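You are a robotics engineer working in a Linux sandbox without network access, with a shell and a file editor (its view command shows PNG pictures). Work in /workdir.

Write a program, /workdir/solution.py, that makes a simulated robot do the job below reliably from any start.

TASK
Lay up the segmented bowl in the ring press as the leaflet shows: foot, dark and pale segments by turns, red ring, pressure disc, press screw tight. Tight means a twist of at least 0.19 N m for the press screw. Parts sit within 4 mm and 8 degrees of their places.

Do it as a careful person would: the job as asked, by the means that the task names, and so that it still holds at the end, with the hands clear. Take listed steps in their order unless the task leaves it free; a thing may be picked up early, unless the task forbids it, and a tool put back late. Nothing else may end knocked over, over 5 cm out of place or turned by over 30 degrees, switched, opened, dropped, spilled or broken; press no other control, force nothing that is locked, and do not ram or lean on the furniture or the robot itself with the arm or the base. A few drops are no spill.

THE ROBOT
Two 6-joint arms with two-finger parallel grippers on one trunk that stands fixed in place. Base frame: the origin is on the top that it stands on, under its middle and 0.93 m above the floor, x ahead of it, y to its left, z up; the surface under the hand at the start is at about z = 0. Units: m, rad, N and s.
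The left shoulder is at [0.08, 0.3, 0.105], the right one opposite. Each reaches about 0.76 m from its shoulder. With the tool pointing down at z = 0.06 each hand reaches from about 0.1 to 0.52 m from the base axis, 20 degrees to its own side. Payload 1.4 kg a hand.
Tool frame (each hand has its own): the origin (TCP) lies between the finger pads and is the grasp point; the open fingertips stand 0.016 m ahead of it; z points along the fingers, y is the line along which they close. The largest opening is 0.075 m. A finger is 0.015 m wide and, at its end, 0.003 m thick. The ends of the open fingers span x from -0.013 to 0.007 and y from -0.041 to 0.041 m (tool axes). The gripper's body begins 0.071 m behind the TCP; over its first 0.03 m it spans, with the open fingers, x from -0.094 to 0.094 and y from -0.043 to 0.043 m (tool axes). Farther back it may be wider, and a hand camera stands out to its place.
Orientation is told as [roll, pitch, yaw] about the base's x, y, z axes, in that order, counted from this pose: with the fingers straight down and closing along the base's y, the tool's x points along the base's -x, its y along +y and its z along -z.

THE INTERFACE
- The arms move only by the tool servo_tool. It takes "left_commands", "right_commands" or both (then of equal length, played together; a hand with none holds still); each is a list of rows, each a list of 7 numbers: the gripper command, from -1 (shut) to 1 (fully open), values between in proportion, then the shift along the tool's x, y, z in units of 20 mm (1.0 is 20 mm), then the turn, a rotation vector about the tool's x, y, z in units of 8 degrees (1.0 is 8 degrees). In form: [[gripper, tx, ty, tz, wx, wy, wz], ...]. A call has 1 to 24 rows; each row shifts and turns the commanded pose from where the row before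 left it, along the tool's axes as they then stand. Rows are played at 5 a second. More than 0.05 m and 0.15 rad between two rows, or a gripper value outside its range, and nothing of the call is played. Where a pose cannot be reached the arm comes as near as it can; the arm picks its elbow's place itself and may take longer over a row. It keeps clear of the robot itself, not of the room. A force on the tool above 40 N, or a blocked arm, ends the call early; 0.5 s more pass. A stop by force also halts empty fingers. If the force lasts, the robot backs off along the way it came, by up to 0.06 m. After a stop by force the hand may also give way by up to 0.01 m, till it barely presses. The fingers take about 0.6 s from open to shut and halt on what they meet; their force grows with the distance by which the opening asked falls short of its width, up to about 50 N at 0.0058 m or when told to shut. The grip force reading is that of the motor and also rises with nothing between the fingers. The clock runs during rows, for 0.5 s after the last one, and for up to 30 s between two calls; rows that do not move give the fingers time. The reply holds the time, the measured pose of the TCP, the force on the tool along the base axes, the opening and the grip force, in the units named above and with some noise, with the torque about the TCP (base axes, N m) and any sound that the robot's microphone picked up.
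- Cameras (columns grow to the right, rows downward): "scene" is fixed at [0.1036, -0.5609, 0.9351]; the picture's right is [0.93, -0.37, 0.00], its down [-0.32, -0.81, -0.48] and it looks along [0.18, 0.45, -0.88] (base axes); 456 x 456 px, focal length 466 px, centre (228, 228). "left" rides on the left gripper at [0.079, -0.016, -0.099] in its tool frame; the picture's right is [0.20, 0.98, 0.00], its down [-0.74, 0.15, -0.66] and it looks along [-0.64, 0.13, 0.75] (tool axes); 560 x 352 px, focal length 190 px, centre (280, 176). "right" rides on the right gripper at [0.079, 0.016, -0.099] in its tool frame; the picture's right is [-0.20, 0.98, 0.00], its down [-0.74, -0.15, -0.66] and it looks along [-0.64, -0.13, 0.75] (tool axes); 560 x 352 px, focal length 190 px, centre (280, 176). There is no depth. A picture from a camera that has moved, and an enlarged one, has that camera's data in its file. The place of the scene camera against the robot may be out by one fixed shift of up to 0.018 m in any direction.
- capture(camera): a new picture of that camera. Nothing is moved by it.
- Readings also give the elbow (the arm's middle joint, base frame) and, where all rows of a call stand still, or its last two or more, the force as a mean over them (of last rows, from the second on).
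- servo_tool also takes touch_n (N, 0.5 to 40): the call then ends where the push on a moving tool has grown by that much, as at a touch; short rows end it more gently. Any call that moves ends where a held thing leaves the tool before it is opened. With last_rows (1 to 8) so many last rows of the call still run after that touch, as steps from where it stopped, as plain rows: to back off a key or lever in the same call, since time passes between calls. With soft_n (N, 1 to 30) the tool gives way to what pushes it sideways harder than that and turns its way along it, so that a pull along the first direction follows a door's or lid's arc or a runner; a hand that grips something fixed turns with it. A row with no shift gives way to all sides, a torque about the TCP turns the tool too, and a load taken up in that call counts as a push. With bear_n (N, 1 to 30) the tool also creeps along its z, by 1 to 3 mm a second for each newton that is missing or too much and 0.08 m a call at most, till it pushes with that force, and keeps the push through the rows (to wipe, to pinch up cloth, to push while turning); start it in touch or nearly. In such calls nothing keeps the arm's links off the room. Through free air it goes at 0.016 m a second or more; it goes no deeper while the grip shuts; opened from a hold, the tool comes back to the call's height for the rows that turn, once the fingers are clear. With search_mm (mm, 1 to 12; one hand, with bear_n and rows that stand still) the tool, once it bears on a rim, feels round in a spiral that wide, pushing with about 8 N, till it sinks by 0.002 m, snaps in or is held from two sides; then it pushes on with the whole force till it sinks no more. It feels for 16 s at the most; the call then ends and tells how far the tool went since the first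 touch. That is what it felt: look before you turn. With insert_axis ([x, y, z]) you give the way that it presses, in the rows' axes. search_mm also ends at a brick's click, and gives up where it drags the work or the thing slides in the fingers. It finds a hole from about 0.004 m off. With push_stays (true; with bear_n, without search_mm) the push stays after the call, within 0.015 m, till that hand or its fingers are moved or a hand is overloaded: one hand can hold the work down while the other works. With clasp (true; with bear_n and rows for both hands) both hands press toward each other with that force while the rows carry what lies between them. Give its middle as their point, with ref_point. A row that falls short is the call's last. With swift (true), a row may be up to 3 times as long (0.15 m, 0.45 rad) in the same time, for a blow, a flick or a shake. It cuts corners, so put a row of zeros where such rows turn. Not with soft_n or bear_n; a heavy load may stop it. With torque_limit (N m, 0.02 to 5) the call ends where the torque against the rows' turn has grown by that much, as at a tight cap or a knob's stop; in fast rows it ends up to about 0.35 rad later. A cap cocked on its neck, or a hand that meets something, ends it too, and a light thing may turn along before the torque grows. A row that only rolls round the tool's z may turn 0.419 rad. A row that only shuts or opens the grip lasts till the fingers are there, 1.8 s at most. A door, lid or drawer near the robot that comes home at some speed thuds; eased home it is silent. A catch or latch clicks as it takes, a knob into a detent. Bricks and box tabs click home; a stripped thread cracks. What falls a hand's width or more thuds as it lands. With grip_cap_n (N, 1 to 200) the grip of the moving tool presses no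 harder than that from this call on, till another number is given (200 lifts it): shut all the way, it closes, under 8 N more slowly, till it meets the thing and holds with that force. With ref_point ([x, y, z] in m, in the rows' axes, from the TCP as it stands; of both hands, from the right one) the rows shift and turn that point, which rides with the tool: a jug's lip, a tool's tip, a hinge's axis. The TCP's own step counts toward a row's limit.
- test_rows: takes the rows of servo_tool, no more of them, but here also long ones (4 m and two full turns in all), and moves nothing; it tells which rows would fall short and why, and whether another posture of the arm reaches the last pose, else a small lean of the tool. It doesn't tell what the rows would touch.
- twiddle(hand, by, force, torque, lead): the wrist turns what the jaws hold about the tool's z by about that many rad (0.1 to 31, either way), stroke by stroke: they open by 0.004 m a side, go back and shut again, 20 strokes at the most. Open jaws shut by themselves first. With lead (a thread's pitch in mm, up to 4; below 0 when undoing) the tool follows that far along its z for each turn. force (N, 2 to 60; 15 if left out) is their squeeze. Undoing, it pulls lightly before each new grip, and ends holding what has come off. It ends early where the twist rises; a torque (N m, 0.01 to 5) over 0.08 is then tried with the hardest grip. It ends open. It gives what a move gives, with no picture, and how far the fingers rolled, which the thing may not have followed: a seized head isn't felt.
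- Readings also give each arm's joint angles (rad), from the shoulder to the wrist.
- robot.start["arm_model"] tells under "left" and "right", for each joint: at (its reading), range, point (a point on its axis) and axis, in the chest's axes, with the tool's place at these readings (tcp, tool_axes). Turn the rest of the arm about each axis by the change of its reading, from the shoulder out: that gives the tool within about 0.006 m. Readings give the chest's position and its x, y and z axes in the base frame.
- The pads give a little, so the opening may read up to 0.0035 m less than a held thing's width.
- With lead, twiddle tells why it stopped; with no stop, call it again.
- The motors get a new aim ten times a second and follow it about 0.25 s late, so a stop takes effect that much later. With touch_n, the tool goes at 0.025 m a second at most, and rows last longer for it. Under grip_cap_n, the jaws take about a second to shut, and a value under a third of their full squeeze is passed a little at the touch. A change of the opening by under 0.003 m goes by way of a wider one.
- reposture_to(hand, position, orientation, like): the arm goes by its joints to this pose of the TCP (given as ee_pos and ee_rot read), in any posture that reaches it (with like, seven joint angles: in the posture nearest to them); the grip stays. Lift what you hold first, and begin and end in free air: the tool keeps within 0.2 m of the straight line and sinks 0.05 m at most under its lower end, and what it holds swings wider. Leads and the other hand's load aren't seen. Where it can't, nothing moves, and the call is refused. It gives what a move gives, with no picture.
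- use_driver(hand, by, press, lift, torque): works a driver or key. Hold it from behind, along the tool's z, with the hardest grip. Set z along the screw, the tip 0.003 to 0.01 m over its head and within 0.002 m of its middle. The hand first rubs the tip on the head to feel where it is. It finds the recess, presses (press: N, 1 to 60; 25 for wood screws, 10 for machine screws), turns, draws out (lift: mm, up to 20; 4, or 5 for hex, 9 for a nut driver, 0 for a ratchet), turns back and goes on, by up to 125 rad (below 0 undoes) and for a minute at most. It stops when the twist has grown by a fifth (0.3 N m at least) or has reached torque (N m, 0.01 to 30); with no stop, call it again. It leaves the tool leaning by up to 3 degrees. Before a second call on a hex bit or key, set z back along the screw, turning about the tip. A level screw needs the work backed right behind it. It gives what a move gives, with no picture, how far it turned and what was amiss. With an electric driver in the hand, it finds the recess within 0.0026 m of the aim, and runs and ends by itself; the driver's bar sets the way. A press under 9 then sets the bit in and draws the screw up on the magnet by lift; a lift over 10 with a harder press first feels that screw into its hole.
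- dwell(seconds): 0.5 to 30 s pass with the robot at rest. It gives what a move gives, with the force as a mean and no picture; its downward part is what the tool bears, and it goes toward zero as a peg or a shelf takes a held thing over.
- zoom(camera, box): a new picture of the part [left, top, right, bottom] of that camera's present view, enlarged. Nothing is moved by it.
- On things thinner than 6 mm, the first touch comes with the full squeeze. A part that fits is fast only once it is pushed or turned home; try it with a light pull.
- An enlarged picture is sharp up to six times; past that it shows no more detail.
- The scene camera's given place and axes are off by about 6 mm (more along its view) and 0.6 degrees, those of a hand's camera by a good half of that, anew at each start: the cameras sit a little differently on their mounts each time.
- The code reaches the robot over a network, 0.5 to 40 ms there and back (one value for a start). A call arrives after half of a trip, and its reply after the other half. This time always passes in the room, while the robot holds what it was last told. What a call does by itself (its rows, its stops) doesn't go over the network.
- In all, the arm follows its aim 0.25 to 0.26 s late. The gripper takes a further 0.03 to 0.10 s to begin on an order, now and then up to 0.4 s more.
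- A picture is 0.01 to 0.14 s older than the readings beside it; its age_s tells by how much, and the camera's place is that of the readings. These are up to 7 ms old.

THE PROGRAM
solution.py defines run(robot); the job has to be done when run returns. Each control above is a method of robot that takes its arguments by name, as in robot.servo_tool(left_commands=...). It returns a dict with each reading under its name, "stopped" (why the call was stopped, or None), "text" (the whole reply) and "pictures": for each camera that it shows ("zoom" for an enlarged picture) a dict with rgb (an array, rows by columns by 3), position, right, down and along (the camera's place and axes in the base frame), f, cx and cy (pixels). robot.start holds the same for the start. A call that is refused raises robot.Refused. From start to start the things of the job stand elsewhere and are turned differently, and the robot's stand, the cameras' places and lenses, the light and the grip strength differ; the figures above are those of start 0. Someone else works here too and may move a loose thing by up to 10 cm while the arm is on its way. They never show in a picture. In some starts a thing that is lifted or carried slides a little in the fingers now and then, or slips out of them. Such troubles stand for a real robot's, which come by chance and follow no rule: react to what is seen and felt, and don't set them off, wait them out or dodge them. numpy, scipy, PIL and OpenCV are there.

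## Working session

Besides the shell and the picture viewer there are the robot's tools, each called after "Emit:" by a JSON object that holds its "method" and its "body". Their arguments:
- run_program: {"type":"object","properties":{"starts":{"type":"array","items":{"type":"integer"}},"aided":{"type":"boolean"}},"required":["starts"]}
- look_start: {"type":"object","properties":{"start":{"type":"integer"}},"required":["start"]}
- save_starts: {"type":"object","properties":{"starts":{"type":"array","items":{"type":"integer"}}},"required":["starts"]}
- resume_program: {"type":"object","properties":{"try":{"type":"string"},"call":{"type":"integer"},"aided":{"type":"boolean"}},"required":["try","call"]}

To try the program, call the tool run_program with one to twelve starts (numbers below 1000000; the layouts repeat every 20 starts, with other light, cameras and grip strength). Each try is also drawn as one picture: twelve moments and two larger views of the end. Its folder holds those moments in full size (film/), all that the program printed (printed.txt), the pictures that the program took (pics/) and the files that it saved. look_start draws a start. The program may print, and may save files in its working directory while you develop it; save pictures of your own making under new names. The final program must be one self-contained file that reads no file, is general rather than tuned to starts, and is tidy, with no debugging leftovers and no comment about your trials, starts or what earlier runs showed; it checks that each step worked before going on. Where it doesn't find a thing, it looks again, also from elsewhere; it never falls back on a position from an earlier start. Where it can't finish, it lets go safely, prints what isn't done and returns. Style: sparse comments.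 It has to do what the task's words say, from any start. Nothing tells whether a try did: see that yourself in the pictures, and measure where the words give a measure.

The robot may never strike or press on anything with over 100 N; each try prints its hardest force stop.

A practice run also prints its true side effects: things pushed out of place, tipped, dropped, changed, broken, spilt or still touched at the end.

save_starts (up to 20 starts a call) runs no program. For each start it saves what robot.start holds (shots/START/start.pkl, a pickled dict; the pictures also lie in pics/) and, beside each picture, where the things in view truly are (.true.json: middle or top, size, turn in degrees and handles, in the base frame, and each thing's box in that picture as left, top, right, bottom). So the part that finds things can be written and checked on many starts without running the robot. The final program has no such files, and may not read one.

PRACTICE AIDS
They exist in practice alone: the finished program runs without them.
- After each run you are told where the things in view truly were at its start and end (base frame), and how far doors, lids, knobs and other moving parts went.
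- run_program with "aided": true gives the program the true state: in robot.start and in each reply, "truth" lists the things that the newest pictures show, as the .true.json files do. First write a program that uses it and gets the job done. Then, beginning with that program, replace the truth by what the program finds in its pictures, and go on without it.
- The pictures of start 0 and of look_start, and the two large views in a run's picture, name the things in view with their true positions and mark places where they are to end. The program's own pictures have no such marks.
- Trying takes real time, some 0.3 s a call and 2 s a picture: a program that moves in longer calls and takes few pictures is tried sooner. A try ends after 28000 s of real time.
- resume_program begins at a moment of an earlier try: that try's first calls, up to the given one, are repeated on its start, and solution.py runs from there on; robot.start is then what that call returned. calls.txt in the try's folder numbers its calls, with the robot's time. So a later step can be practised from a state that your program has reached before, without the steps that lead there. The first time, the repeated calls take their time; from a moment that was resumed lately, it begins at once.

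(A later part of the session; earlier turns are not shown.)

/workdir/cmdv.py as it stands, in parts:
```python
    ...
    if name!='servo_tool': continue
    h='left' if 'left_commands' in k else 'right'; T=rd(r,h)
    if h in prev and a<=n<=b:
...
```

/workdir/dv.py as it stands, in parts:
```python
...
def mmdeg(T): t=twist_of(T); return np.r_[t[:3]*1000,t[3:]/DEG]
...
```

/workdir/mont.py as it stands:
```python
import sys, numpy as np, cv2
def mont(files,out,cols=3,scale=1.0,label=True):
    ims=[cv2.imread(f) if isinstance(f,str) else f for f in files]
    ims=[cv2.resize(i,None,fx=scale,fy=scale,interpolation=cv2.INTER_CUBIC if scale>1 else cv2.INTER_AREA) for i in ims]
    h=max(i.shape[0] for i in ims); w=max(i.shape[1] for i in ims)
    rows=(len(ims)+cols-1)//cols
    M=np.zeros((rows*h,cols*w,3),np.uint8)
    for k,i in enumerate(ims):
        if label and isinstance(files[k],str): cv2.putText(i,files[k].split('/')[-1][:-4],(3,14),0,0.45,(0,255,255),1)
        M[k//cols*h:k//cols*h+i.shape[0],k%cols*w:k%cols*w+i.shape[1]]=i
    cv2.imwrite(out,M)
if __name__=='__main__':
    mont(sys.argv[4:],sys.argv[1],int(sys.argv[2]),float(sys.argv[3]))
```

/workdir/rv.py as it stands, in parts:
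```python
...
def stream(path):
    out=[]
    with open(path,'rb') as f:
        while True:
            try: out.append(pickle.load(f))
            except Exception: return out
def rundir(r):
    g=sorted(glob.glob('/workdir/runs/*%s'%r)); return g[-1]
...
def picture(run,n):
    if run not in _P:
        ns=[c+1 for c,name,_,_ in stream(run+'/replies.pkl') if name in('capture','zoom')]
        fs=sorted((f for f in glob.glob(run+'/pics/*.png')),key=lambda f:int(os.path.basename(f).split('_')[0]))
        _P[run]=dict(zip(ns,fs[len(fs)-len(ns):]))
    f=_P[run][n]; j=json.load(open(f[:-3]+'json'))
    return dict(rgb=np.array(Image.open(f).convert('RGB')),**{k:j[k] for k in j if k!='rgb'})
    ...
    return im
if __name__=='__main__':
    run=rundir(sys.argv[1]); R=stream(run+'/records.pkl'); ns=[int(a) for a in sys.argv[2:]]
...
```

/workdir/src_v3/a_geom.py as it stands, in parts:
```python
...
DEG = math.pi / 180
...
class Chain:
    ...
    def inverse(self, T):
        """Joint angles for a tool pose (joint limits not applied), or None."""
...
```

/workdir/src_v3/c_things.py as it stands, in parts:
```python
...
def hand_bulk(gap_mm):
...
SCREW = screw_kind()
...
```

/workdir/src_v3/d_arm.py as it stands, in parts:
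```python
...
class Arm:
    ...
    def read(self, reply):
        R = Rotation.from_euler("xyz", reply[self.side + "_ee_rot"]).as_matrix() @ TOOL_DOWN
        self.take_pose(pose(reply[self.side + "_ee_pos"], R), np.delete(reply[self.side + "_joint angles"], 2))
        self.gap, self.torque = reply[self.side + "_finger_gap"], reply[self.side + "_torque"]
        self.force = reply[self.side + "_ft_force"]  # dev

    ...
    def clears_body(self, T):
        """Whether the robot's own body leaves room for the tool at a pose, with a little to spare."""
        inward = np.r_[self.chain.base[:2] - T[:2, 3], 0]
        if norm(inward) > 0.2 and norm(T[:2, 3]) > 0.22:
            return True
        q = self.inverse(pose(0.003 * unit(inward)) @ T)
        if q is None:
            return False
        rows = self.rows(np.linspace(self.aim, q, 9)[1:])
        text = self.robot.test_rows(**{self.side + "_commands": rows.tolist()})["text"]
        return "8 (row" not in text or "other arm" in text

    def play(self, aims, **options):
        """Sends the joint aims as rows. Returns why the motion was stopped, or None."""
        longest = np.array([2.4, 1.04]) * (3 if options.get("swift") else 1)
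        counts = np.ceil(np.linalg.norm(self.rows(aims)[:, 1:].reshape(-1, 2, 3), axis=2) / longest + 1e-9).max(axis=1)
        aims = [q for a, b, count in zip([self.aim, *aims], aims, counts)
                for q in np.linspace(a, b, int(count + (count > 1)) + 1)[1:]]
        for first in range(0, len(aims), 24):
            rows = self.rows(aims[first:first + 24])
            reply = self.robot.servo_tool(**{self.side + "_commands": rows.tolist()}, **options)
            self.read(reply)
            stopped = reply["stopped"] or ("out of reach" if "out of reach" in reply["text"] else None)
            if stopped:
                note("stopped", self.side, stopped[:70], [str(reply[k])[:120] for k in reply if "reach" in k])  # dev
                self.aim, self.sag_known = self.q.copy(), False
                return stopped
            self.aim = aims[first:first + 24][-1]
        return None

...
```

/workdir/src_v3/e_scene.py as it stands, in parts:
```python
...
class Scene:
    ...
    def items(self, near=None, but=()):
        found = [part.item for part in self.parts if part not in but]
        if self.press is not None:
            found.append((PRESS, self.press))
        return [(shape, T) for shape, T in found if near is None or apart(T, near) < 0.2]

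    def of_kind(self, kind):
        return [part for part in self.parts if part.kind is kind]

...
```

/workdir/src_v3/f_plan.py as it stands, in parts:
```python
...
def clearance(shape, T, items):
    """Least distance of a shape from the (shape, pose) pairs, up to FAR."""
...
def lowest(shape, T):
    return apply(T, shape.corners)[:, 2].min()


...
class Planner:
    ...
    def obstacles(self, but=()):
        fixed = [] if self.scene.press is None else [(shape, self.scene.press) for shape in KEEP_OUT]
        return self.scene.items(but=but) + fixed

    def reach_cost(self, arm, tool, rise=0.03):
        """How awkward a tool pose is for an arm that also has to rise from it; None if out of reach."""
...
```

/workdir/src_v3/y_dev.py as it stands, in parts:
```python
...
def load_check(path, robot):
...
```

View /workdir/v/a.png

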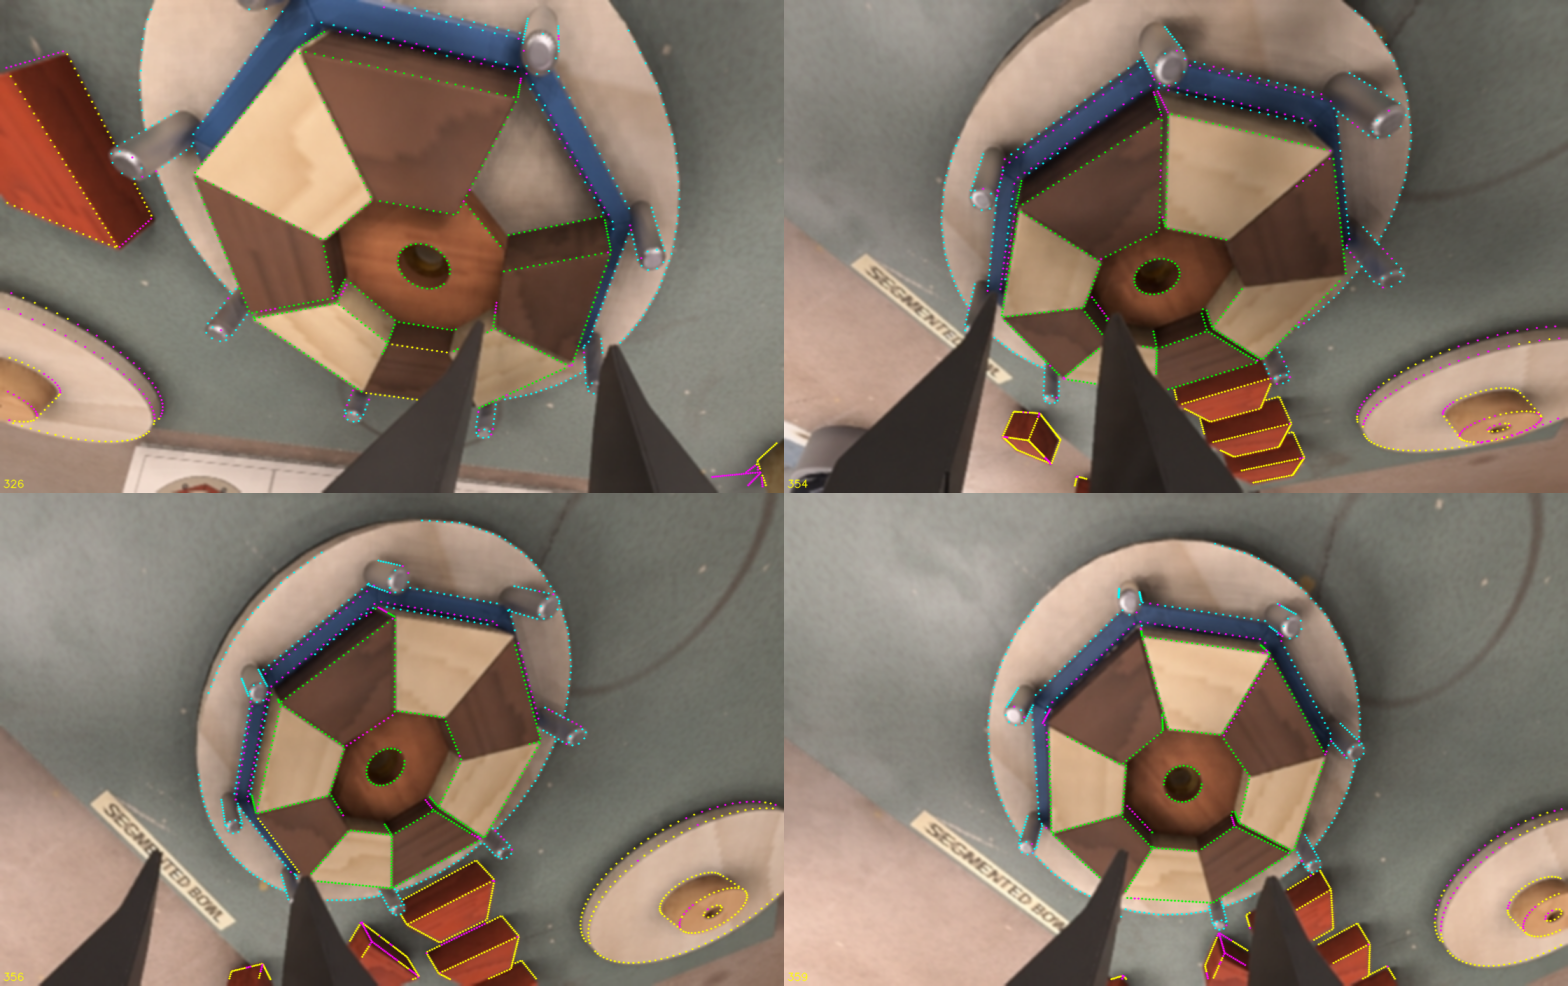

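```bash
cd /workdir && for s in 3 6; do echo == $s; grep -E "screw" runs/022_start$s/notes.txt | cut -c1-150 | head -14; done; echo == 4;  sed -n '/MOVE.*red segment at 157/,$p' runs/022_start4/notes.txt | grep -vE "laid|^press|^route|CHECK" | cut -c1-150 | head -70
```

```text
== 3
found 40 screw [514.0 44.5 35.9 55.0 54.9 -22.1] 0.6 0
found 208 screw [520.8 39.0 32.7 -74.5 66.3 125.0] 0.813 1
found 493 screw [516.0 47.0 34.2 55.2 58.5 -22.6] 0.59 1
NO MOVE press screw ([518.0 49.3 31.8 57.0 58.4 -22.9])
found 978 screw [516.4 44.7 35.2 56.3 57.4 -20.9] 0.59 1
NO MOVE press screw ([514.9 44.8 35.4 57.6 56.3 -19.5])
found 984 screw [515.8 43.2 34.1 53.3 54.6 -33.1] 0.567 1
found 986 screw [515.9 46.0 34.5 57.0 56.3 -26.4] 0.565 1
NO MOVE press screw ([515.9 46.0 34.5 57.0 56.3 -26.4])
found 988 screw [515.4 43.7 33.7 57.5 56.5 -26.4] 0.559 1
found 990 screw [517.8 47.4 35.4 56.1 57.7 -20.8] 0.605 1
found 992 screw [509.4 41.8 39.3 56.4 54.1 -15.9] 0.559 1
NO MOVE press screw ([509.4 41.8 39.3 56.4 54.1 -15.9])
found 994 screw [517.0 45.6 35.2 56.1 57.7 -20.9] 0.61 1
== 6
found 49 screw [452.0 -37.8 36.0 108.7 -25.7 -107.7] 0.6 0
found 52 screw [456.3 -37.2 32.2 94.0 -30.7 -121.2] 0.571 1
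found 84 screw [456.4 -36.2 31.5 92.8 -30.6 -120.6] 0.558 1
found 85 screw [455.4 -36.9 33.1 94.6 -30.3 -121.0] 0.541 1
found 86 screw [456.9 -34.0 30.4 96.6 -27.4 -119.5] 0.55 1
found 87 screw [455.5 -36.7 32.8 94.6 -29.9 -121.2] 0.518 1
found 88 screw [456.5 -34.8 31.0 94.4 -30.8 -121.3] 0.516 1
found 338 screw [456.8 -41.0 33.9 102.0 -24.1 -115.2] 0.595 1
found 344 screw [458.4 -40.0 33.9 75.7 -57.9 -145.5] 0.746 1
found 347 screw [455.3 -36.9 33.5 100.7 -33.8 -120.2] 0.573 1
NO MOVE press screw ([459.0 -35.8 29.7 99.4 -27.9 -117.0])
NO MOVE press screw ([455.5 -36.7 32.6 97.7 -30.0 -119.8])
NO MOVE press screw ([457.7 -38.0 31.2 94.4 -31.4 -121.8])
found 675 screw [456.0 -36.5 32.0 94.3 -30.6 -120.9] 0.591 1
== 4
MOVE 571 738 red segment at 157.5 degrees right [199.1 -349.4 30.4 108.7 -32.4 -113.8] 41 1.01 [310.2 -253.2 35.0 -13.3 39.2 79.2]
found 742 red [182.7 -354.8 17.6 13.9 10.0 -1.3] 0.633 2
found 742 screw [497.8 28.1 35.4 74.8 45.9 -95.3] 0.545 0
TROUBLE 741 the part lies otherwise than thought
MOVE 578 788 red segment at 157.5 degrees right [182.7 -354.8 17.6 13.9 10.0 -1.3] 4 4.24 [270.0 -150.0 24.2 0.0 0.0 0.0]
found 792 red [172.7 -351.3 14.5 80.5 65.2 -62.3] 0.727 1
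TROUBLE 791 the part lies otherwise than thought
found 800 red [182.6 -345.4 27.1 13.4 40.2 -48.8] 0.586 1
MOVE 592 800 red segment at 157.5 degrees right [182.6 -345.4 27.1 13.4 40.2 -48.8] 6 5.32 False
found 804 red [181.0 -353.6 31.5 -2.6 -107.4 136.9] 0.512 1
TROUBLE 803 the part lies otherwise than thought
found 807 red [179.0 -339.0 36.5 24.3 38.6 -155.7] 0.602 1
MOVE 597 851 red segment at 157.5 degrees right [179.0 -339.0 36.5 24.3 38.6 -155.7] 7 9.15 False
found 855 red [193.1 -355.7 17.1 -58.7 87.9 79.3] 0.609 1
TROUBLE 854 the part lies otherwise than thought
found 863 red [182.3 -345.5 26.7 13.5 40.7 -48.2] 0.584 1
MOVE 612 887 red segment at 157.5 degrees right [182.3 -345.5 26.7 13.5 40.7 -48.2] 5 9.4 False
found 891 red [187.1 -354.1 33.9 3.7 -108.8 131.3] 0.622 1
TROUBLE 890 the part lies otherwise than thought
found 894 red [178.9 -337.4 38.3 23.4 40.2 -155.3] 0.592 1
found 897 red [182.6 -345.5 27.6 13.7 40.4 -48.4] 0.582 1
gone 904 screw [497.8 28.1 35.4 74.8 45.9 -95.3]
MOVE 626 928 red segment at 157.5 degrees right [182.6 -345.5 27.6 13.7 40.4 -48.4] 8 13.2 False
found 933 red [183.3 -356.8 15.9 26.6 -33.5 -174.8] 0.663 1
TROUBLE 932 the part lies otherwise than thought
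found 936 red [178.7 -338.2 38.4 23.9 40.5 -155.4] 0.597 1
MOVE 634 980 red segment at 157.5 degrees right [178.7 -338.2 38.4 23.9 40.5 -155.4] 15 14.5 [293.3 -164.3 24.2 0.0 0.0 120.0]
found 984 red [195.7 -355.4 19.0 7.6 -127.4 120.7] 0.501 1
TROUBLE 983 the part lies otherwise than thought
MOVE 642 1002 red segment at 157.5 degrees right [195.7 -355.4 19.0 7.6 -127.4 120.7] 25 15.9 [306.7 -264.3 31.3 -22.8 39.5 -114.8]
near 1009 0.598 0.667 [-1.9 2.6 0.9 0.4 0.7 1.2]
near 1012 0.596 0.641 [-1.4 1.9 0.0 0.1 -0.3 2.9]
grasp off [0.3 0.4 -0.1 0.0 0.1 -0.1]
hold 1016 0.438 0.479 [8.3 -1.6 -0.1 0.6 0.4 -16.4] gap 0.0239
SLID 1016 0.438 [8.3 -1.6 -0.1 0.6 0.4 -16.4]
TROUBLE 1015 the held part cannot be made out
hold 1020 0.472 0.52 [8.7 -0.7 0.0 0.1 0.5 -35.5] gap 0.0239
SLID 1020 0.472 [8.7 -0.7 0.0 0.1 0.5 -35.5]
set down [-0.2 -0.4 -6.6 -2.0 -0.2 -0.4]
found 1028 red [240.1 -337.2 25.8 -0.6 -0.5 79.0] 0.839 1
```

```bash
cd /workdir && for s in 1 12 15; do echo == $s; grep -vE "laid|^press|CHECK" runs/022_start$s/notes.txt | grep -B4 -E "TROUBLE" | sed -E 's/ segment at//; s/ degrees//' | cut -c1-170; done
```

```text
== 1
seat [-0.2 0.2 2.4 0.1 -0.0 -0.1] (1.4 -0.2 -0.2)
MOVE 425 495 red 22.5 left [364.2 -147.8 23.1 -0.3 -0.2 0.4] 8 5.03 False
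route 0 0.002 (0.0168 0.03)
route 0.11 0.000563 (0.03 0.0201)
TROUBLE 498 the way is blocked
--
seat [-0.1 -1.1 -0.2 -0.2 0.1 -0.3] (-0.1 0.5 0.5)
MOVE 559 751 red 157.5 right [181.2 -288.0 14.9 17.3 -4.6 -157.9] 263 4.08 [273.3 -135.7 24.2 0.0 0.0 60.0]
route 0.14 0.002 (0.0181 -0.00216)
stopped right stopped in row 9 (right hand): the arm was blocked (arm near the robot ()
TROUBLE 754 the way is blocked
--
MOVE 572 850 red 157.5 right [181.2 -288.0 14.9 17.3 -4.6 -157.9] 239 6.26 [275.7 -153.3 24.2 0.0 0.0 30.0]
route 0 0.00235 (0.03 0.0203)
stopped right out of reach (row 2 (row 2: the arm would meet the robot's body; short by 0.009 m and 0.017 rad))
blocked [-4.3 0.4 -20.1 0.5 -0.7 -0.6] (0.4 -0.1 0.1)
TROUBLE 854 the hand met something
== 12
found 53 red [201.4 -139.5 22.6 -4.3 -19.7 15.4] 0.773 1
near 55 0.73 0.973 [1.8 -0.0 -0.2 0.1 -0.3 0.6]
near 57 0.715 0.973 [-0.8 -0.8 -0.2 -0.0 -0.1 0.2]
grasp off [1.9 -0.4 0.4 0.2 -0.1 0.3]
TROUBLE 58 the part has slipped out
LOST foot [422.2 81.1 19.3 -0.2 -0.1 48.6]
route 0 0.00312 (0.0211 0.03)
stopped left stopped in row 2 (left hand): the held thing left the tool; the comman ()
TROUBLE 60 the way is blocked
--
SLID 177 0.772 [0.8 0.0 2.0 0.6 -0.1 -0.3]
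in hand [0.8 0.0 2.0 0.6 -0.1 -0.3]
route 0 0.002 (0.0173 0.0152)
stopped left stopped in row 3 (left hand): the held thing left the tool; the comman ()
TROUBLE 178 the way is blocked
--
gone 480 walnut [355.9 -622.3 18.0 1.7 3.7 -57.0]
near 482 0.875 0.992 [-0.1 -0.1 0.3 -0.1 0.5 -0.2]
near 484 0.846 0.992 [-0.2 0.8 -0.2 -0.1 0.0 0.2]
grasp off [0.5 0.7 1.5 -0.1 0.4 0.1]
TROUBLE 485 the part has slipped out
LOST red [265.1 -331.4 23.8 -0.1 -0.3 0.2]
route 0 0.012 (0.03 0.03)
stopped right stopped in row 2 (right hand): the held thing left the tool; the comma ()
TROUBLE 487 the way is blocked
== 15
MOVE 138 140 walnut 270 right [373.6 -494.7 21.7 -1.7 0.2 89.5] 15 0.81 False
route 0 0.002 (0.0195 0.03)
route 0 0.012 (0.03 0.03)
gone 144 walnut [373.6 -494.7 21.7 -1.7 0.2 89.5]
TROUBLE 143 the part is not where it was
--
MOVE 242 312 walnut 90 left [196.2 339.2 23.3 -21.9 -6.3 143.4] 15 1.88 [273.4 164.1 24.2 0.0 0.0 60.0]
route 0 0.002 (0.0173 0.00878)
stopped left out of reach (row 3 (row 3: the arm would meet the robot's body; short by 0.005 m and 0.0 rad))
blocked [-2.0 1.0 -3.6 -0.0 -0.1 -0.0] (-0.1 0.3 0.5)
TROUBLE 316 the hand met something
--
route 0 0.012 (0.03 0.03)
route 0 0.002 (0.03 0.00308)
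stopped left out of reach (row 2 (row 2: the arm would meet the robot's body; short by 0.008 m and 0.0 rad))
blocked [-11.5 4.7 -10.7 -0.2 -0.3 0.0] (-0.1 -0.2 0.1)
TROUBLE 410 the hand met something
--
route 0 0.002 (0.03 0.00657)
found 501 maple [384.8 379.4 14.1 0.3 0.3 -1.8] 0.596 1
stopped left out of reach (row 1 (row 1: the arm would meet the robot's body; short by 0.004 m and 0.0 rad))
blocked [0.7 -12.4 -18.4 -0.4 -0.1 -0.5] (1.5 -0.1 0.4)
TROUBLE 501 the hand met something
--
route 0 0.012 (0.03 0.03)
route 0 0.002 (0.03 0.000672)
stopped left out of reach (row 2 (row 2: the arm would meet the robot's body; short by 0.005 m and 0.0 rad))
blocked [-10.4 4.2 -9.3 -1.1 -0.9 0.4] (-0.2 -0.9 1.4)
TROUBLE 601 the hand met something
--
seat [-0.2 0.4 0.8 -0.3 -0.4 -0.7] (2 3.8 1.1)
MOVE 571 1046 red 112.5 right [177.2 -310.2 29.5 -3.7 -34.0 18.9] 217 6.28 [270.0 -150.0 24.2 0.0 0.0 0.0]
route 0 0.002 (0.0178 0.0142)
found 1050 red [156.7 -322.7 14.2 -0.1 -1.9 66.3] 0.855 1
TROUBLE 1050 the part lies otherwise than thought
```

```bash
cd /workdir && cat > t36.py <<'E'
from rv import *
import collections
run=rundir('022_start1'); R=stream(run+'/replies.pkl')
seen=collections.Counter()
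for c,name,k,r in R:
    if name=='test_rows':
        key=''.join(ch for ch in r['text'] if not ch.isdigit())[:150]
        seen[key]+=1
        if seen[key]==1: print(c,{a:str(b)[:330] for a,b in r.items()})
for c,name,k,r in R:
    if c in (497,498,499,753,754,755) and name=='servo_tool':
        side='left' if 'left_commands' in k else 'right'
        print(c,name,len(k[side+'_commands']),r['text'][:330].replace('\n',' | '), np.round(np.array(r[side+'_joint angles'])/DEG), r[side+'_ee_pos'], r[side+'_ft_force'])
E
sed -i 's/^if __name__/if __name__/' rv.py; tail -12 rv.py; python t36.py
```

```text
    v.hand=[(hand_shape(r.get('gap',33)),r['hand'])]
    return v,r
def overlay(run,n,R=None,k=2):
    v,r=getview(run,n,R); im=draw(v,[],k,text=str(n))
    if r is None: return im
    items=[(KN[a].shape,T) for a,T,_,_ in r['parts']]+([(PRESS,r['press'])] if r['press'] is not None else [])
    for it,seen in zip(items,[p[2] for p in r['parts']]+[None]):
        draw(v,[it],k,[o for o in items if o is not it],im,(0,255,0) if seen else (0,255,255) if seen is None else (255,255,0))
    return im
if __name__=='__main__':
    run=rundir(sys.argv[1]); R=stream(run+'/records.pkl'); ns=[int(a) for a in sys.argv[2:]]
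    show([overlay(run,n,R) for n in ns],2 if len(ns)<=4 else 3,0.7 if len(ns)<=4 else 0.47)
84 {'stopped': 'None', 'text': 'every row is in reach', 'every row is in reach': ''}
383 {'stopped': 'None', 'text': "right hand would fall short: row 7, 8 (row 7: the arm would meet the robot's body; short by 0.034 m and 0.087 rad; no clear posture reaches the last pose from here)", 'right hand would fall short': "row 7, 8 (row 7: the arm would meet the robot's body; short by 0.034 m and 0.087 rad; no clear posture reaches the last pose from here)"}
385 {'stopped': 'None', 'text': "right hand would fall short: row 6, 7, 8 (row 6: the arm would meet the robot's body; short by 0.013 m and 0.035 rad; no clear posture reaches the last pose from here)", 'right hand would fall short': "row 6, 7, 8 (row 6: the arm would meet the robot's body; short by 0.013 m and 0.035 rad; no clear posture reaches the last pose from here)"}
550 {'stopped': 'None', 'text': "right hand would fall short: row 5, 6, 7, 8 (row 5: the arm would meet the robot's body; short by 0.014 m and 0.052 rad; no clear posture reaches the last pose from here)", 'right hand would fall short': "row 5, 6, 7, 8 (row 5: the arm would meet the robot's body; short by 0.014 m and 0.052 rad; no clear posture reaches the last pose from here)"}
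672 {'stopped': 'None', 'text': "right hand would fall short: row 8 (row 8: the arm would meet the robot's body; short by 0.016 m and 0.052 rad; no clear posture reaches the last pose from here; it does with the tool turned by [-0.262, 0.0, -0.052] rad about the base axes)", 'right hand would fall short': "row 8 (row 8: the arm would meet the robot's body; short by 0.016 m and 0.052 rad; no clear posture reaches the last pose from here; it does with the tool turned by [-0.262, 0.0, -0.052] rad about the base axes)"}
676 {'stopped': 'None', 'text': "right hand would fall short: row 8 (row 8: the arm would meet the robot's body; short by 0.003 m and 0.017 rad; another posture of the arm reaches the last pose)", 'right hand would fall short': "row 8 (row 8: the arm would meet the robot's body; short by 0.003 m and 0.017 rad; another posture of the arm reaches the last pose)"}
879 {'stopped': 'None', 'text': "right hand would fall short: row 4, 5, 6, 7, 8 (row 4: the arm would meet the robot's body; short by 0.003 m and 0.035 rad; no clear posture reaches the last pose from here)", 'right hand would fall short': "row 4, 5, 6, 7, 8 (row 4: the arm would meet the robot's body; short by 0.003 m and 0.035 rad; no clear posture reaches the last pose from here)"}
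901 {'stopped': 'None', 'text': "right hand would fall short: row 6, 7, 8 (row 6: the arm would meet the robot's body; short by 0.017 m and 0.209 rad; another posture of the arm reaches the last pose)", 'right hand would fall short': "row 6, 7, 8 (row 6: the arm would meet the robot's body; short by 0.017 m and 0.209 rad; another posture of the arm reaches the last pose)"}
497 servo_tool 14 t: 431.2 | left_ee_pos: [0.3542, -0.1548, 0.0892] | left_ee_rot: [-0.085, -0.578, 0.04] | left_ft_force: [-2.4, 5.7, -1.6] | left_torque: [-0.01, 0.0, 0.01] | left_finger_gap: 0.0447 | left_grasp_force: 0.0 | left_joint angles: [1.073, 0.934, 0.0, 0.639, 1.206, 2.039, 1.002] | left_elbow: [0.1729, 0.0959, 0.2619] | right_ee_pos: [0.2421, -0.3636, [ 61.  54.   0.  37.  69. 117.  57.] [0.3542, -0.1548, 0.0892] [-2.4, 5.7, -1.6]
498 servo_tool 2 t: 432.1 | left_ee_pos: [0.3537, -0.1535, 0.0889] | left_ee_rot: [-0.079, -0.576, 0.037] | left_ft_force: [2.4, -3.0, 0.5] | left_torque: [-0.01, 0.04, -0.01] | left_finger_gap: 0.0447 | left_grasp_force: 0.1 | left_joint angles: [1.073, 0.934, 0.0, 0.641, 1.211, 2.039, 1.002] | left_elbow: [0.1729, 0.0959, 0.2619] | right_ee_pos: [0.242, -0.3637 [ 61.  54.   0.  37.  69. 117.  57.] [0.3537, -0.1535, 0.0889] [2.4, -3.0, 0.5]
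499 servo_tool 15 t: 435.9 | left_ee_pos: [0.2533, 0.3525, 0.194] | left_ee_rot: [0.009, -0.173, 0.31] | left_ft_force: [1.9, -0.5, 0.9] | left_torque: [0.02, -0.02, 0.04] | left_finger_gap: 0.0447 | left_grasp_force: 0.0 | left_joint angles: [-0.262, -0.222, 0.0, 1.728, 1.464, 1.588, 0.049] | left_elbow: [0.0228, 0.2899, 0.3627] | right_ee_pos: [0.2419, -0.3636,  [-15. -13.   0.  99.  84.  91.   3.] [0.2533, 0.3525, 0.194] [1.9, -0.5, 0.9]
753 servo_tool 9 t: 564.2 | left_ee_pos: [0.2539, 0.3576, 0.1891] | left_ee_rot: [-0.002, -0.173, 0.305] | left_ft_force: [0.2, 0.6, -0.2] | left_torque: [-0.02, 0.01, -0.03] | left_finger_gap: 0.0388 | left_grasp_force: 0.1 | left_joint angles: [-0.29, -0.22, 0.0, 1.749, 1.442, 1.573, 0.016] | left_elbow: [0.0256, 0.2884, 0.3627] | right_ee_pos: [0.1954, -0.2944 [ 43. -30.   0. 140.  71. 111. -45.] [0.1954, -0.2944, 0.0878] [-0.3, -0.8, -0.4]
754 servo_tool 1 t: 564.9 | left_ee_pos: [0.2539, 0.3576, 0.1891] | left_ee_rot: [-0.002, -0.173, 0.305] | left_ft_force: [-0.4, -0.1, -0.5] | left_mean force: [-0.12, -0.15, 0.28] | left_torque: [0.01, 0.01, 0.0] | left_finger_gap: 0.0388 | left_grasp_force: 0.0 | left_joint angles: [-0.29, -0.22, 0.0, 1.749, 1.442, 1.573, 0.016] | left_elbow: [0.0256, 0.2884, 0 [ 43. -30.   0. 140.  71. 111. -45.] [0.1955, -0.2943, 0.0878] [-1.2, 1.1, -0.8]
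755 servo_tool 9 t: 567.5 | left_ee_pos: [0.2539, 0.3576, 0.1891] | left_ee_rot: [-0.001, -0.173, 0.307] | left_ft_force: [0.3, 0.0, 0.1] | left_torque: [0.02, 0.0, 0.01] | left_finger_gap: 0.0388 | left_grasp_force: 0.1 | left_joint angles: [-0.29, -0.22, 0.0, 1.749, 1.442, 1.573, 0.016] | left_elbow: [0.0256, 0.2884, 0.3627] | right_ee_pos: [0.2425, -0.3617, 0. [-19. -15.   0. 102.  83.  89.  -2.] [0.2425, -0.3617, 0.1899] [-0.2, -0.3, 0.1]
```

```bash
cd /workdir && python rv.py 022_start4 742 792 800 804 855 891
```

```text
(no output)
```

View /workdir/v/a.png

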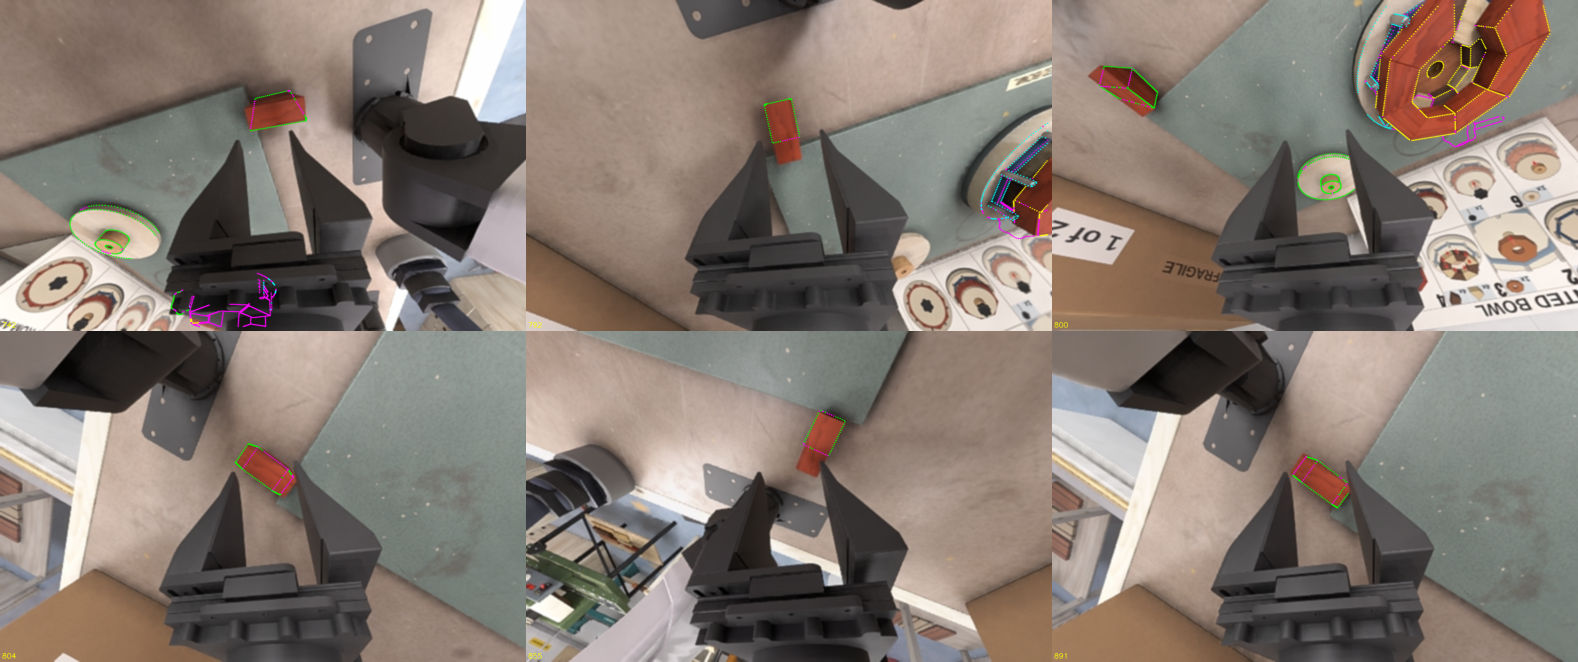

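```bash
cd /workdir && cat t21.py | head -30; cat dv.py | head -30; python - <<'E'
from rv import *
run=rundir('022_start1'); R=stream(run+'/replies.pkl')
for c,name,k,r in R:
    if r['stopped']: print(c,r['stopped'])
E
ls runs/022_start3/check* | tail -3;  ls runs/022_start6/check* | tail -3
```

```text
from rv import *
class R:
    def test_rows(s,**k): return {'text':''}
run=rundir(sys.argv[1]); job=load_check(sorted(glob.glob(run+'/check*.pkl'))[-1],R()); P=job.planner
pl=next(p for p in job.places if p.part is None)
for p in job.scene.parts:
    if p.goal is None and p.kind is not RED or p.goal is None and pl.kind is RED: print(p.kind.name,mmdeg(p.T),'%.2f'%p.score,'tilt %.0f'%(tilt_of(p.T)/DEG))
loose=[p for p in job.scene.of_kind(pl.kind) if p.goal is None]
for part in loose:
  for a in job.arms:
    for i,g in enumerate(pl.kind.grips):
        T=part.T@g.G; c=P.reach_cost(a,T)
        if c is not None: print(a.side,i,'%.1f'%c,'low %.1f'%((lowest(hand_bulk(40),T)-lowest(part.kind.shape,part.T))*1e3),[(j,round(clearance(hand_bulk(40),T,[o])*1000)) for j,o in enumerate(P.obstacles([part])) if clearance(hand_bulk(40),T,[o])<0.01],P.opening(part,part.T,g))
m=P.plan(loose,job.goals(pl)); print(m and m.cost)
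print([r['text'][:230] for n,name,k,r in stream(run+'/replies.pkl')[-20:] if name=='test_rows'][:4])
import glob,pickle,time,json
from mont import mont
exec(open('/workdir/src/a_geom.py').read())
for _f in sorted(glob.glob('/workdir/src/[b-y]*.py')): exec(compile(open(_f).read(),_f,'exec'))
np.set_printoptions(precision=1,suppress=True,linewidth=230)
def load(r): return pickle.load(open(f'/workdir/runs/{r}/log.pkl','rb'))
def show(ims,cols=3,scale=1,out='/workdir/v/a.png'): mont([np.ascontiguousarray(i[...,::-1]) for i in ims],out,cols,scale)
def draw(view,items,k=2,others=(),im=None,col=(0,255,0),text=None):
    if im is None: im=cv2.resize(np.clip(view.rgb,0,255).astype(np.uint8),None,fx=k,fy=k,interpolation=cv2.INTER_CUBIC)
    for sh,T in items:
        e=Edges(view,sh,T,others,3)
        if not e.count: continue
        w,_=e.support(np.zeros(e.count),0.9)
        for p,ww in zip(e.pixels,w):
            cv2.circle(im,tuple(np.round(((p+0.5)*k-0.5)*16).astype(int)),14,col if ww>0.15 else (255,0,255),-1,cv2.LINE_AA,4)
    if text: cv2.putText(im,text,(4,im.shape[0]-8),0,0.5,(255,255,0),1,cv2.LINE_AA)
    return im
def mmdeg(T): t=twist_of(T); return np.r_[t[:3]*1000,t[3:]/DEG]
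from scipy.spatial import cKDTree
def bundle(make,p,obs,sig,iters=6,verbose=True):
    """obs: list of dict(view,T,root,T0,others). sig: prior sd per param (m)"""
    keys=[k for k in p if sig.get(k,0.003)>0]; p0=dict(p)
    for it in range(iters):
        sh=make(p); tree=cKDTree(sh.samples[:,:3]+1e-5*sh.samples[:,6:9])
        D=[]
        for k in keys:
            s2=make({**p,k:p[k]+1e-7}); D.append((s2.samples[:,:3]-sh.samples[:,:3])/1e-7)
        D=np.array(D)
        H=np.diag([1/sig.get(k,0.003)**2 for k in keys]); g=H@np.array([p0[k]-p[k] for k in keys]); sc=[]
        for o in obs:
753 stopped in row 9 (right hand): the arm was blocked (arm near the robot's body); the commanded pose is now the measured one
1202 stopped in row 17 (left hand): the torque grew by the amount asked; the commanded pose is now the measured one
runs/022_start3/check1045.pkl
runs/022_start3/check1051.pkl
runs/022_start3/check1057.pkl
runs/022_start6/check0736.pkl
runs/022_start6/check0742.pkl
runs/022_start6/check0748.pkl
```

```bash
cd /workdir && python rv.py 022_start3 208 978 986 994 
```

```text
(no output)
```

View /workdir/v/a.png

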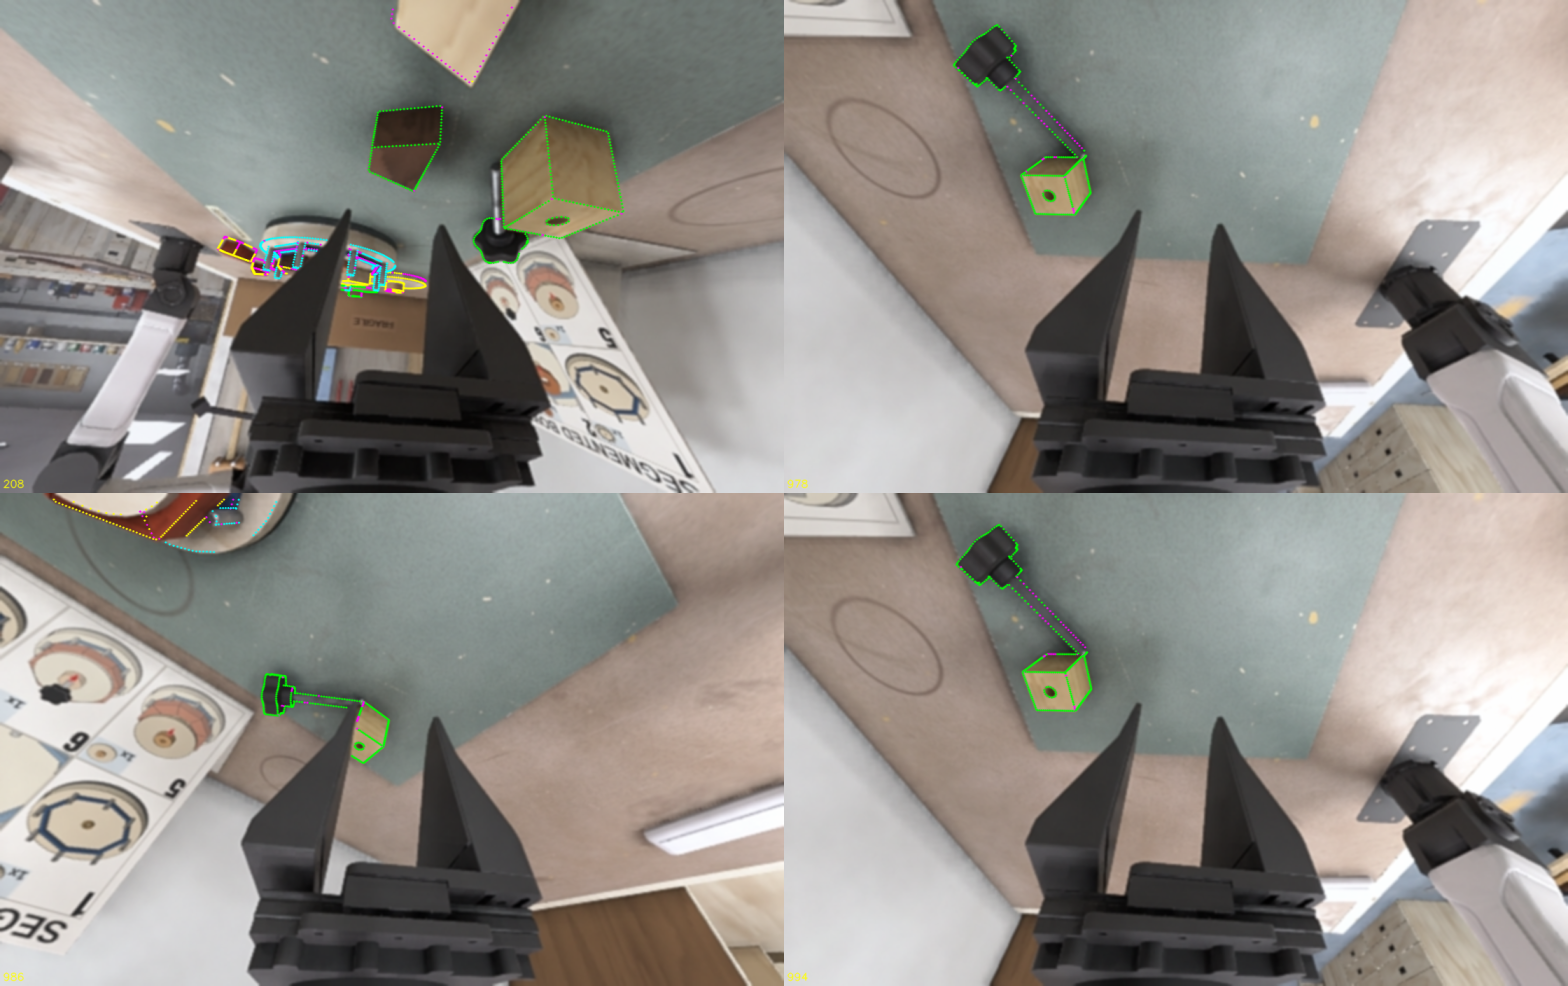

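```bash
cd /workdir && cat > t37.py <<'E'
from rv import *
class R:
    def test_rows(s,**k): return {'text':''}
run=rundir(sys.argv[1]); job=load_check(sorted(glob.glob(run+'/check*.pkl'))[-1],R()); P=job.planner
part=job.scene.of_kind(SCREW)[0]; print(mmdeg(part.T), 'axis', part.T[:3,2]*100, 'press', mmdeg(job.scene.press))
for a in job.arms:
    for i,g in enumerate(SCREW.grips):
        T=part.T@g.G
        if T[2,2]<-0.75 and abs(T[2,1])<0.2:
            q=a.inverse(T)
            print(a.side,i,'pitch',(32,40,48,56,70,85)[i%6],'z',T[:3,2]*100,'q',None if q is None else q/DEG,P.reach_cost(a,T),'low %.1f'%((lowest(hand_bulk(55),T)-lowest(part.kind.shape,part.T))*1e3),[(j,round(clearance(hand_bulk(55),T,[o])*1000)) for j,o in enumerate(P.obstacles([part])) if clearance(hand_bulk(55),T,[o])<0.01])
E
python t37.py 022_start3; python t37.py 022_start6
```

```text
[516.2  45.   33.1  54.2  58.5 -24.9] axis [ 52.5 -82.9  19.1] press [ 350.7 -109.6   42.     0.     0.     0.1]
left 133 pitch 40 z [-35.6  51.9 -77.7] q None None low 8.7 [(20, -39)]
left 134 pitch 48 z [-29.8  42.  -85.7] q None None low 7.6 [(20, -32)]
left 135 pitch 56 z [-23.4  31.4 -92. ] q None None low 6.7 [(20, -21)]
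left 136 pitch 70 z [-11.2  11.4 -98.7] q None None low 6.0 [(20, -11)]
left 137 pitch 85 z [  2.6 -10.8 -99.4] q None None low 4.9 [(20, 2)]
right 133 pitch 40 z [-35.6  51.9 -77.7] q None None low 8.7 [(20, -39)]
right 134 pitch 48 z [-29.8  42.  -85.7] q None None low 7.6 [(20, -32)]
right 135 pitch 56 z [-23.4  31.4 -92. ] q None None low 6.7 [(20, -21)]
right 136 pitch 70 z [-11.2  11.4 -98.7] q None None low 6.0 [(20, -11)]
right 137 pitch 85 z [  2.6 -10.8 -99.4] q None None low 4.9 [(20, 2)]
[ 455.4  -37.    32.5   98.   -29.7 -120. ] axis [-98.1   4.1  18.9] press [ 359.9 -211.5   42.     0.     0.    -0.2]
left 133 pitch 40 z [ 63.   -4.2 -77.6] q [  52.4   32.7  100.3   18.   118.4 -136.7] None low 8.9 []
left 134 pitch 48 z [ 51.6  -3.9 -85.6] q [  50.8   34.    92.9   29.7  112.1 -135.8] None low 7.7 []
left 135 pitch 56 z [ 39.1  -3.6 -91.9] q [  49.    36.6   84.4   41.1  106.  -135.8] None low 6.9 []
left 136 pitch 70 z [ 15.7  -2.9 -98.7] q [  45.8   44.8   65.3   61.8   95.6 -137.4] None low 6.1 []
left 137 pitch 85 z [-10.3  -2.  -99.4] q None None low 5.1 []
right 133 pitch 40 z [ 63.   -4.2 -77.6] q [  45.7   26.   111.3   15.9  117.  -140. ] None low 8.9 []
right 134 pitch 48 z [ 51.6  -3.9 -85.6] q [  44.    27.   104.3   27.8  111.  -139. ] None low 7.7 []
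right 135 pitch 56 z [ 39.1  -3.6 -91.9] q [  42.2   29.3   96.4   39.1  105.1 -138.8] None low 6.9 []
right 136 pitch 70 z [ 15.7  -2.9 -98.7] q [  38.8   36.2   80.    58.5   95.3 -140.1] None low 6.1 []
right 137 pitch 85 z [-10.3  -2.  -99.4] q [  35.4   48.4   56.6   81.2   85.8 -143.3] None low 5.1 []
```

```bash
cd /workdir && grep -vE "laid|^press|CHECK|^route" runs/022_start8/notes.txt | sed -n '/^MOVE/,$p' | head -24 | cut -c1-150; for s in 1 2 3 4 6 8 12 15; do echo == $s; grep -E "^tip|twists|DISC MOVED|PRESS MOVED|LOOSENED|^gap|LOST" runs/022_start$s/notes.txt | cut -c1-100; grep -c "^seat" runs/022_start$s/notes.txt;  done
```

```text
MOVE 48.2 44 foot left [418.8 135.1 15.8 0.1 0.8 136.3] 44 1.78 False
near 49 0.0243 0.0319 [-2.3 0.2 1.0 -0.0 0.1 -0.5]
TROUBLE 48 the part is not where it was
MOVE 54.3 49 foot left [418.9 136.1 17.3 -1.1 -0.4 137.5] 36 3.78 False
found 52 foot [448.5 80.9 17.6 -0.7 -0.3 -3.1] 0.744 0
gone 52 foot [418.9 136.1 17.3 -1.1 -0.4 137.5]
TROUBLE 51 the part is not where it was
MOVE 56.7 51 foot left [448.5 80.9 17.6 -0.7 -0.3 -3.1] 60 2.04 False
near 56 0.751 0.963 [0.5 1.4 0.1 0.3 0.1 0.7]
near 59 0.741 0.957 [-0.2 -0.0 -0.8 0.1 0.1 0.1]
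grasp off [-1.4 0.1 -0.5 0.1 0.0 0.2]
hold 62 0.692 0.94 [-0.8 0.9 -0.4 0.1 -0.3 0.5] gap 0.0563
in hand [-0.8 0.9 -0.4 0.1 -0.3 0.5]
hold 64 0.669 0.94 [-0.1 0.1 0.2 0.2 1.0 -0.4] gap 0.0563
hold 66 0.739 0.929 [0.1 -0.1 -0.3 -0.3 -1.3 0.2] gap 0.0563
steer [1.0 -0.7 0.1 -0.2 -1.1 0.3]
   tries 4 [0.6 0.1 -1.4 0.1 -0.2 -0.1]
hold 71 0.741 0.952 [0.0 -0.1 -0.1 -0.1 -0.1 0.0] gap 0.0563
steer [2.2 0.7 -1.1 -0.1 -0.3 0.1]
   tries 3 [0.0 0.5 -1.0 -0.2 0.2 0.4]
   nest [-1.9 2.0 3.6 -4.8 -3.9 -0.1] -2.77
   nest [-0.5 -0.2 2.0 -4.2 -3.4 -0.0] -0.139
   nest [0.6 0.0 -0.2 -0.2 -0.0 -0.0] 0.348
hold 78 0.706 0.909 [-0.2 0.2 0.2 0.1 0.2 0.0] gap 0.0563
== 1
LOOSENED red segment at 202.5 degrees
tip [4.3 -1.4 -0.3 -0.2 -1.4 0.0]
tip [-0.1 -0.4 -5.3 -0.0 -0.5 0.4]
tip [0.5 1.0 -3.7 0.0 -0.5 -0.1]
twists (0.35 0.4 0.39 0.37 0.43 0.48 0.5 0.53)
22
== 2
LOOSENED walnut segment at 90 degrees
12
== 3
19
== 4
18
== 6
22
== 8
LOOSENED red segment at 67.5 degrees
tip [1.2 -1.0 -7.5 -0.1 -0.1 0.2]
tip [0.6 -0.4 -3.5 -0.6 -0.5 -1.0]
twists (0.45 0.34 0.35 0.42 0.45 0.54 0.51)
19
== 12
LOST foot [422.2 81.1 19.3 -0.2 -0.1 48.6]
LOST walnut [300.5 264.7 53.9 0.5 1.9 -175.5]
LOST red [265.1 -331.4 23.8 -0.1 -0.3 0.2]
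tip [3.2 1.6 -8.0 0.3 -1.2 0.3]
tip [0.4 0.6 -3.6 0.3 -0.3 0.3]
twists (0.33 0.31 0.35 0.36 0.57 0.45)
19
== 15
LOOSENED red segment at 157.5 degrees
tip [0.2 0.6 -7.4 0.5 -0.0 0.0]
tip [1.3 -0.8 -3.7 -0.4 -0.1 0.3]
twists (0.23 0.32 0.32 0.35 0.39 0.38 0.44 0.45 0.52 0.52)
23
```

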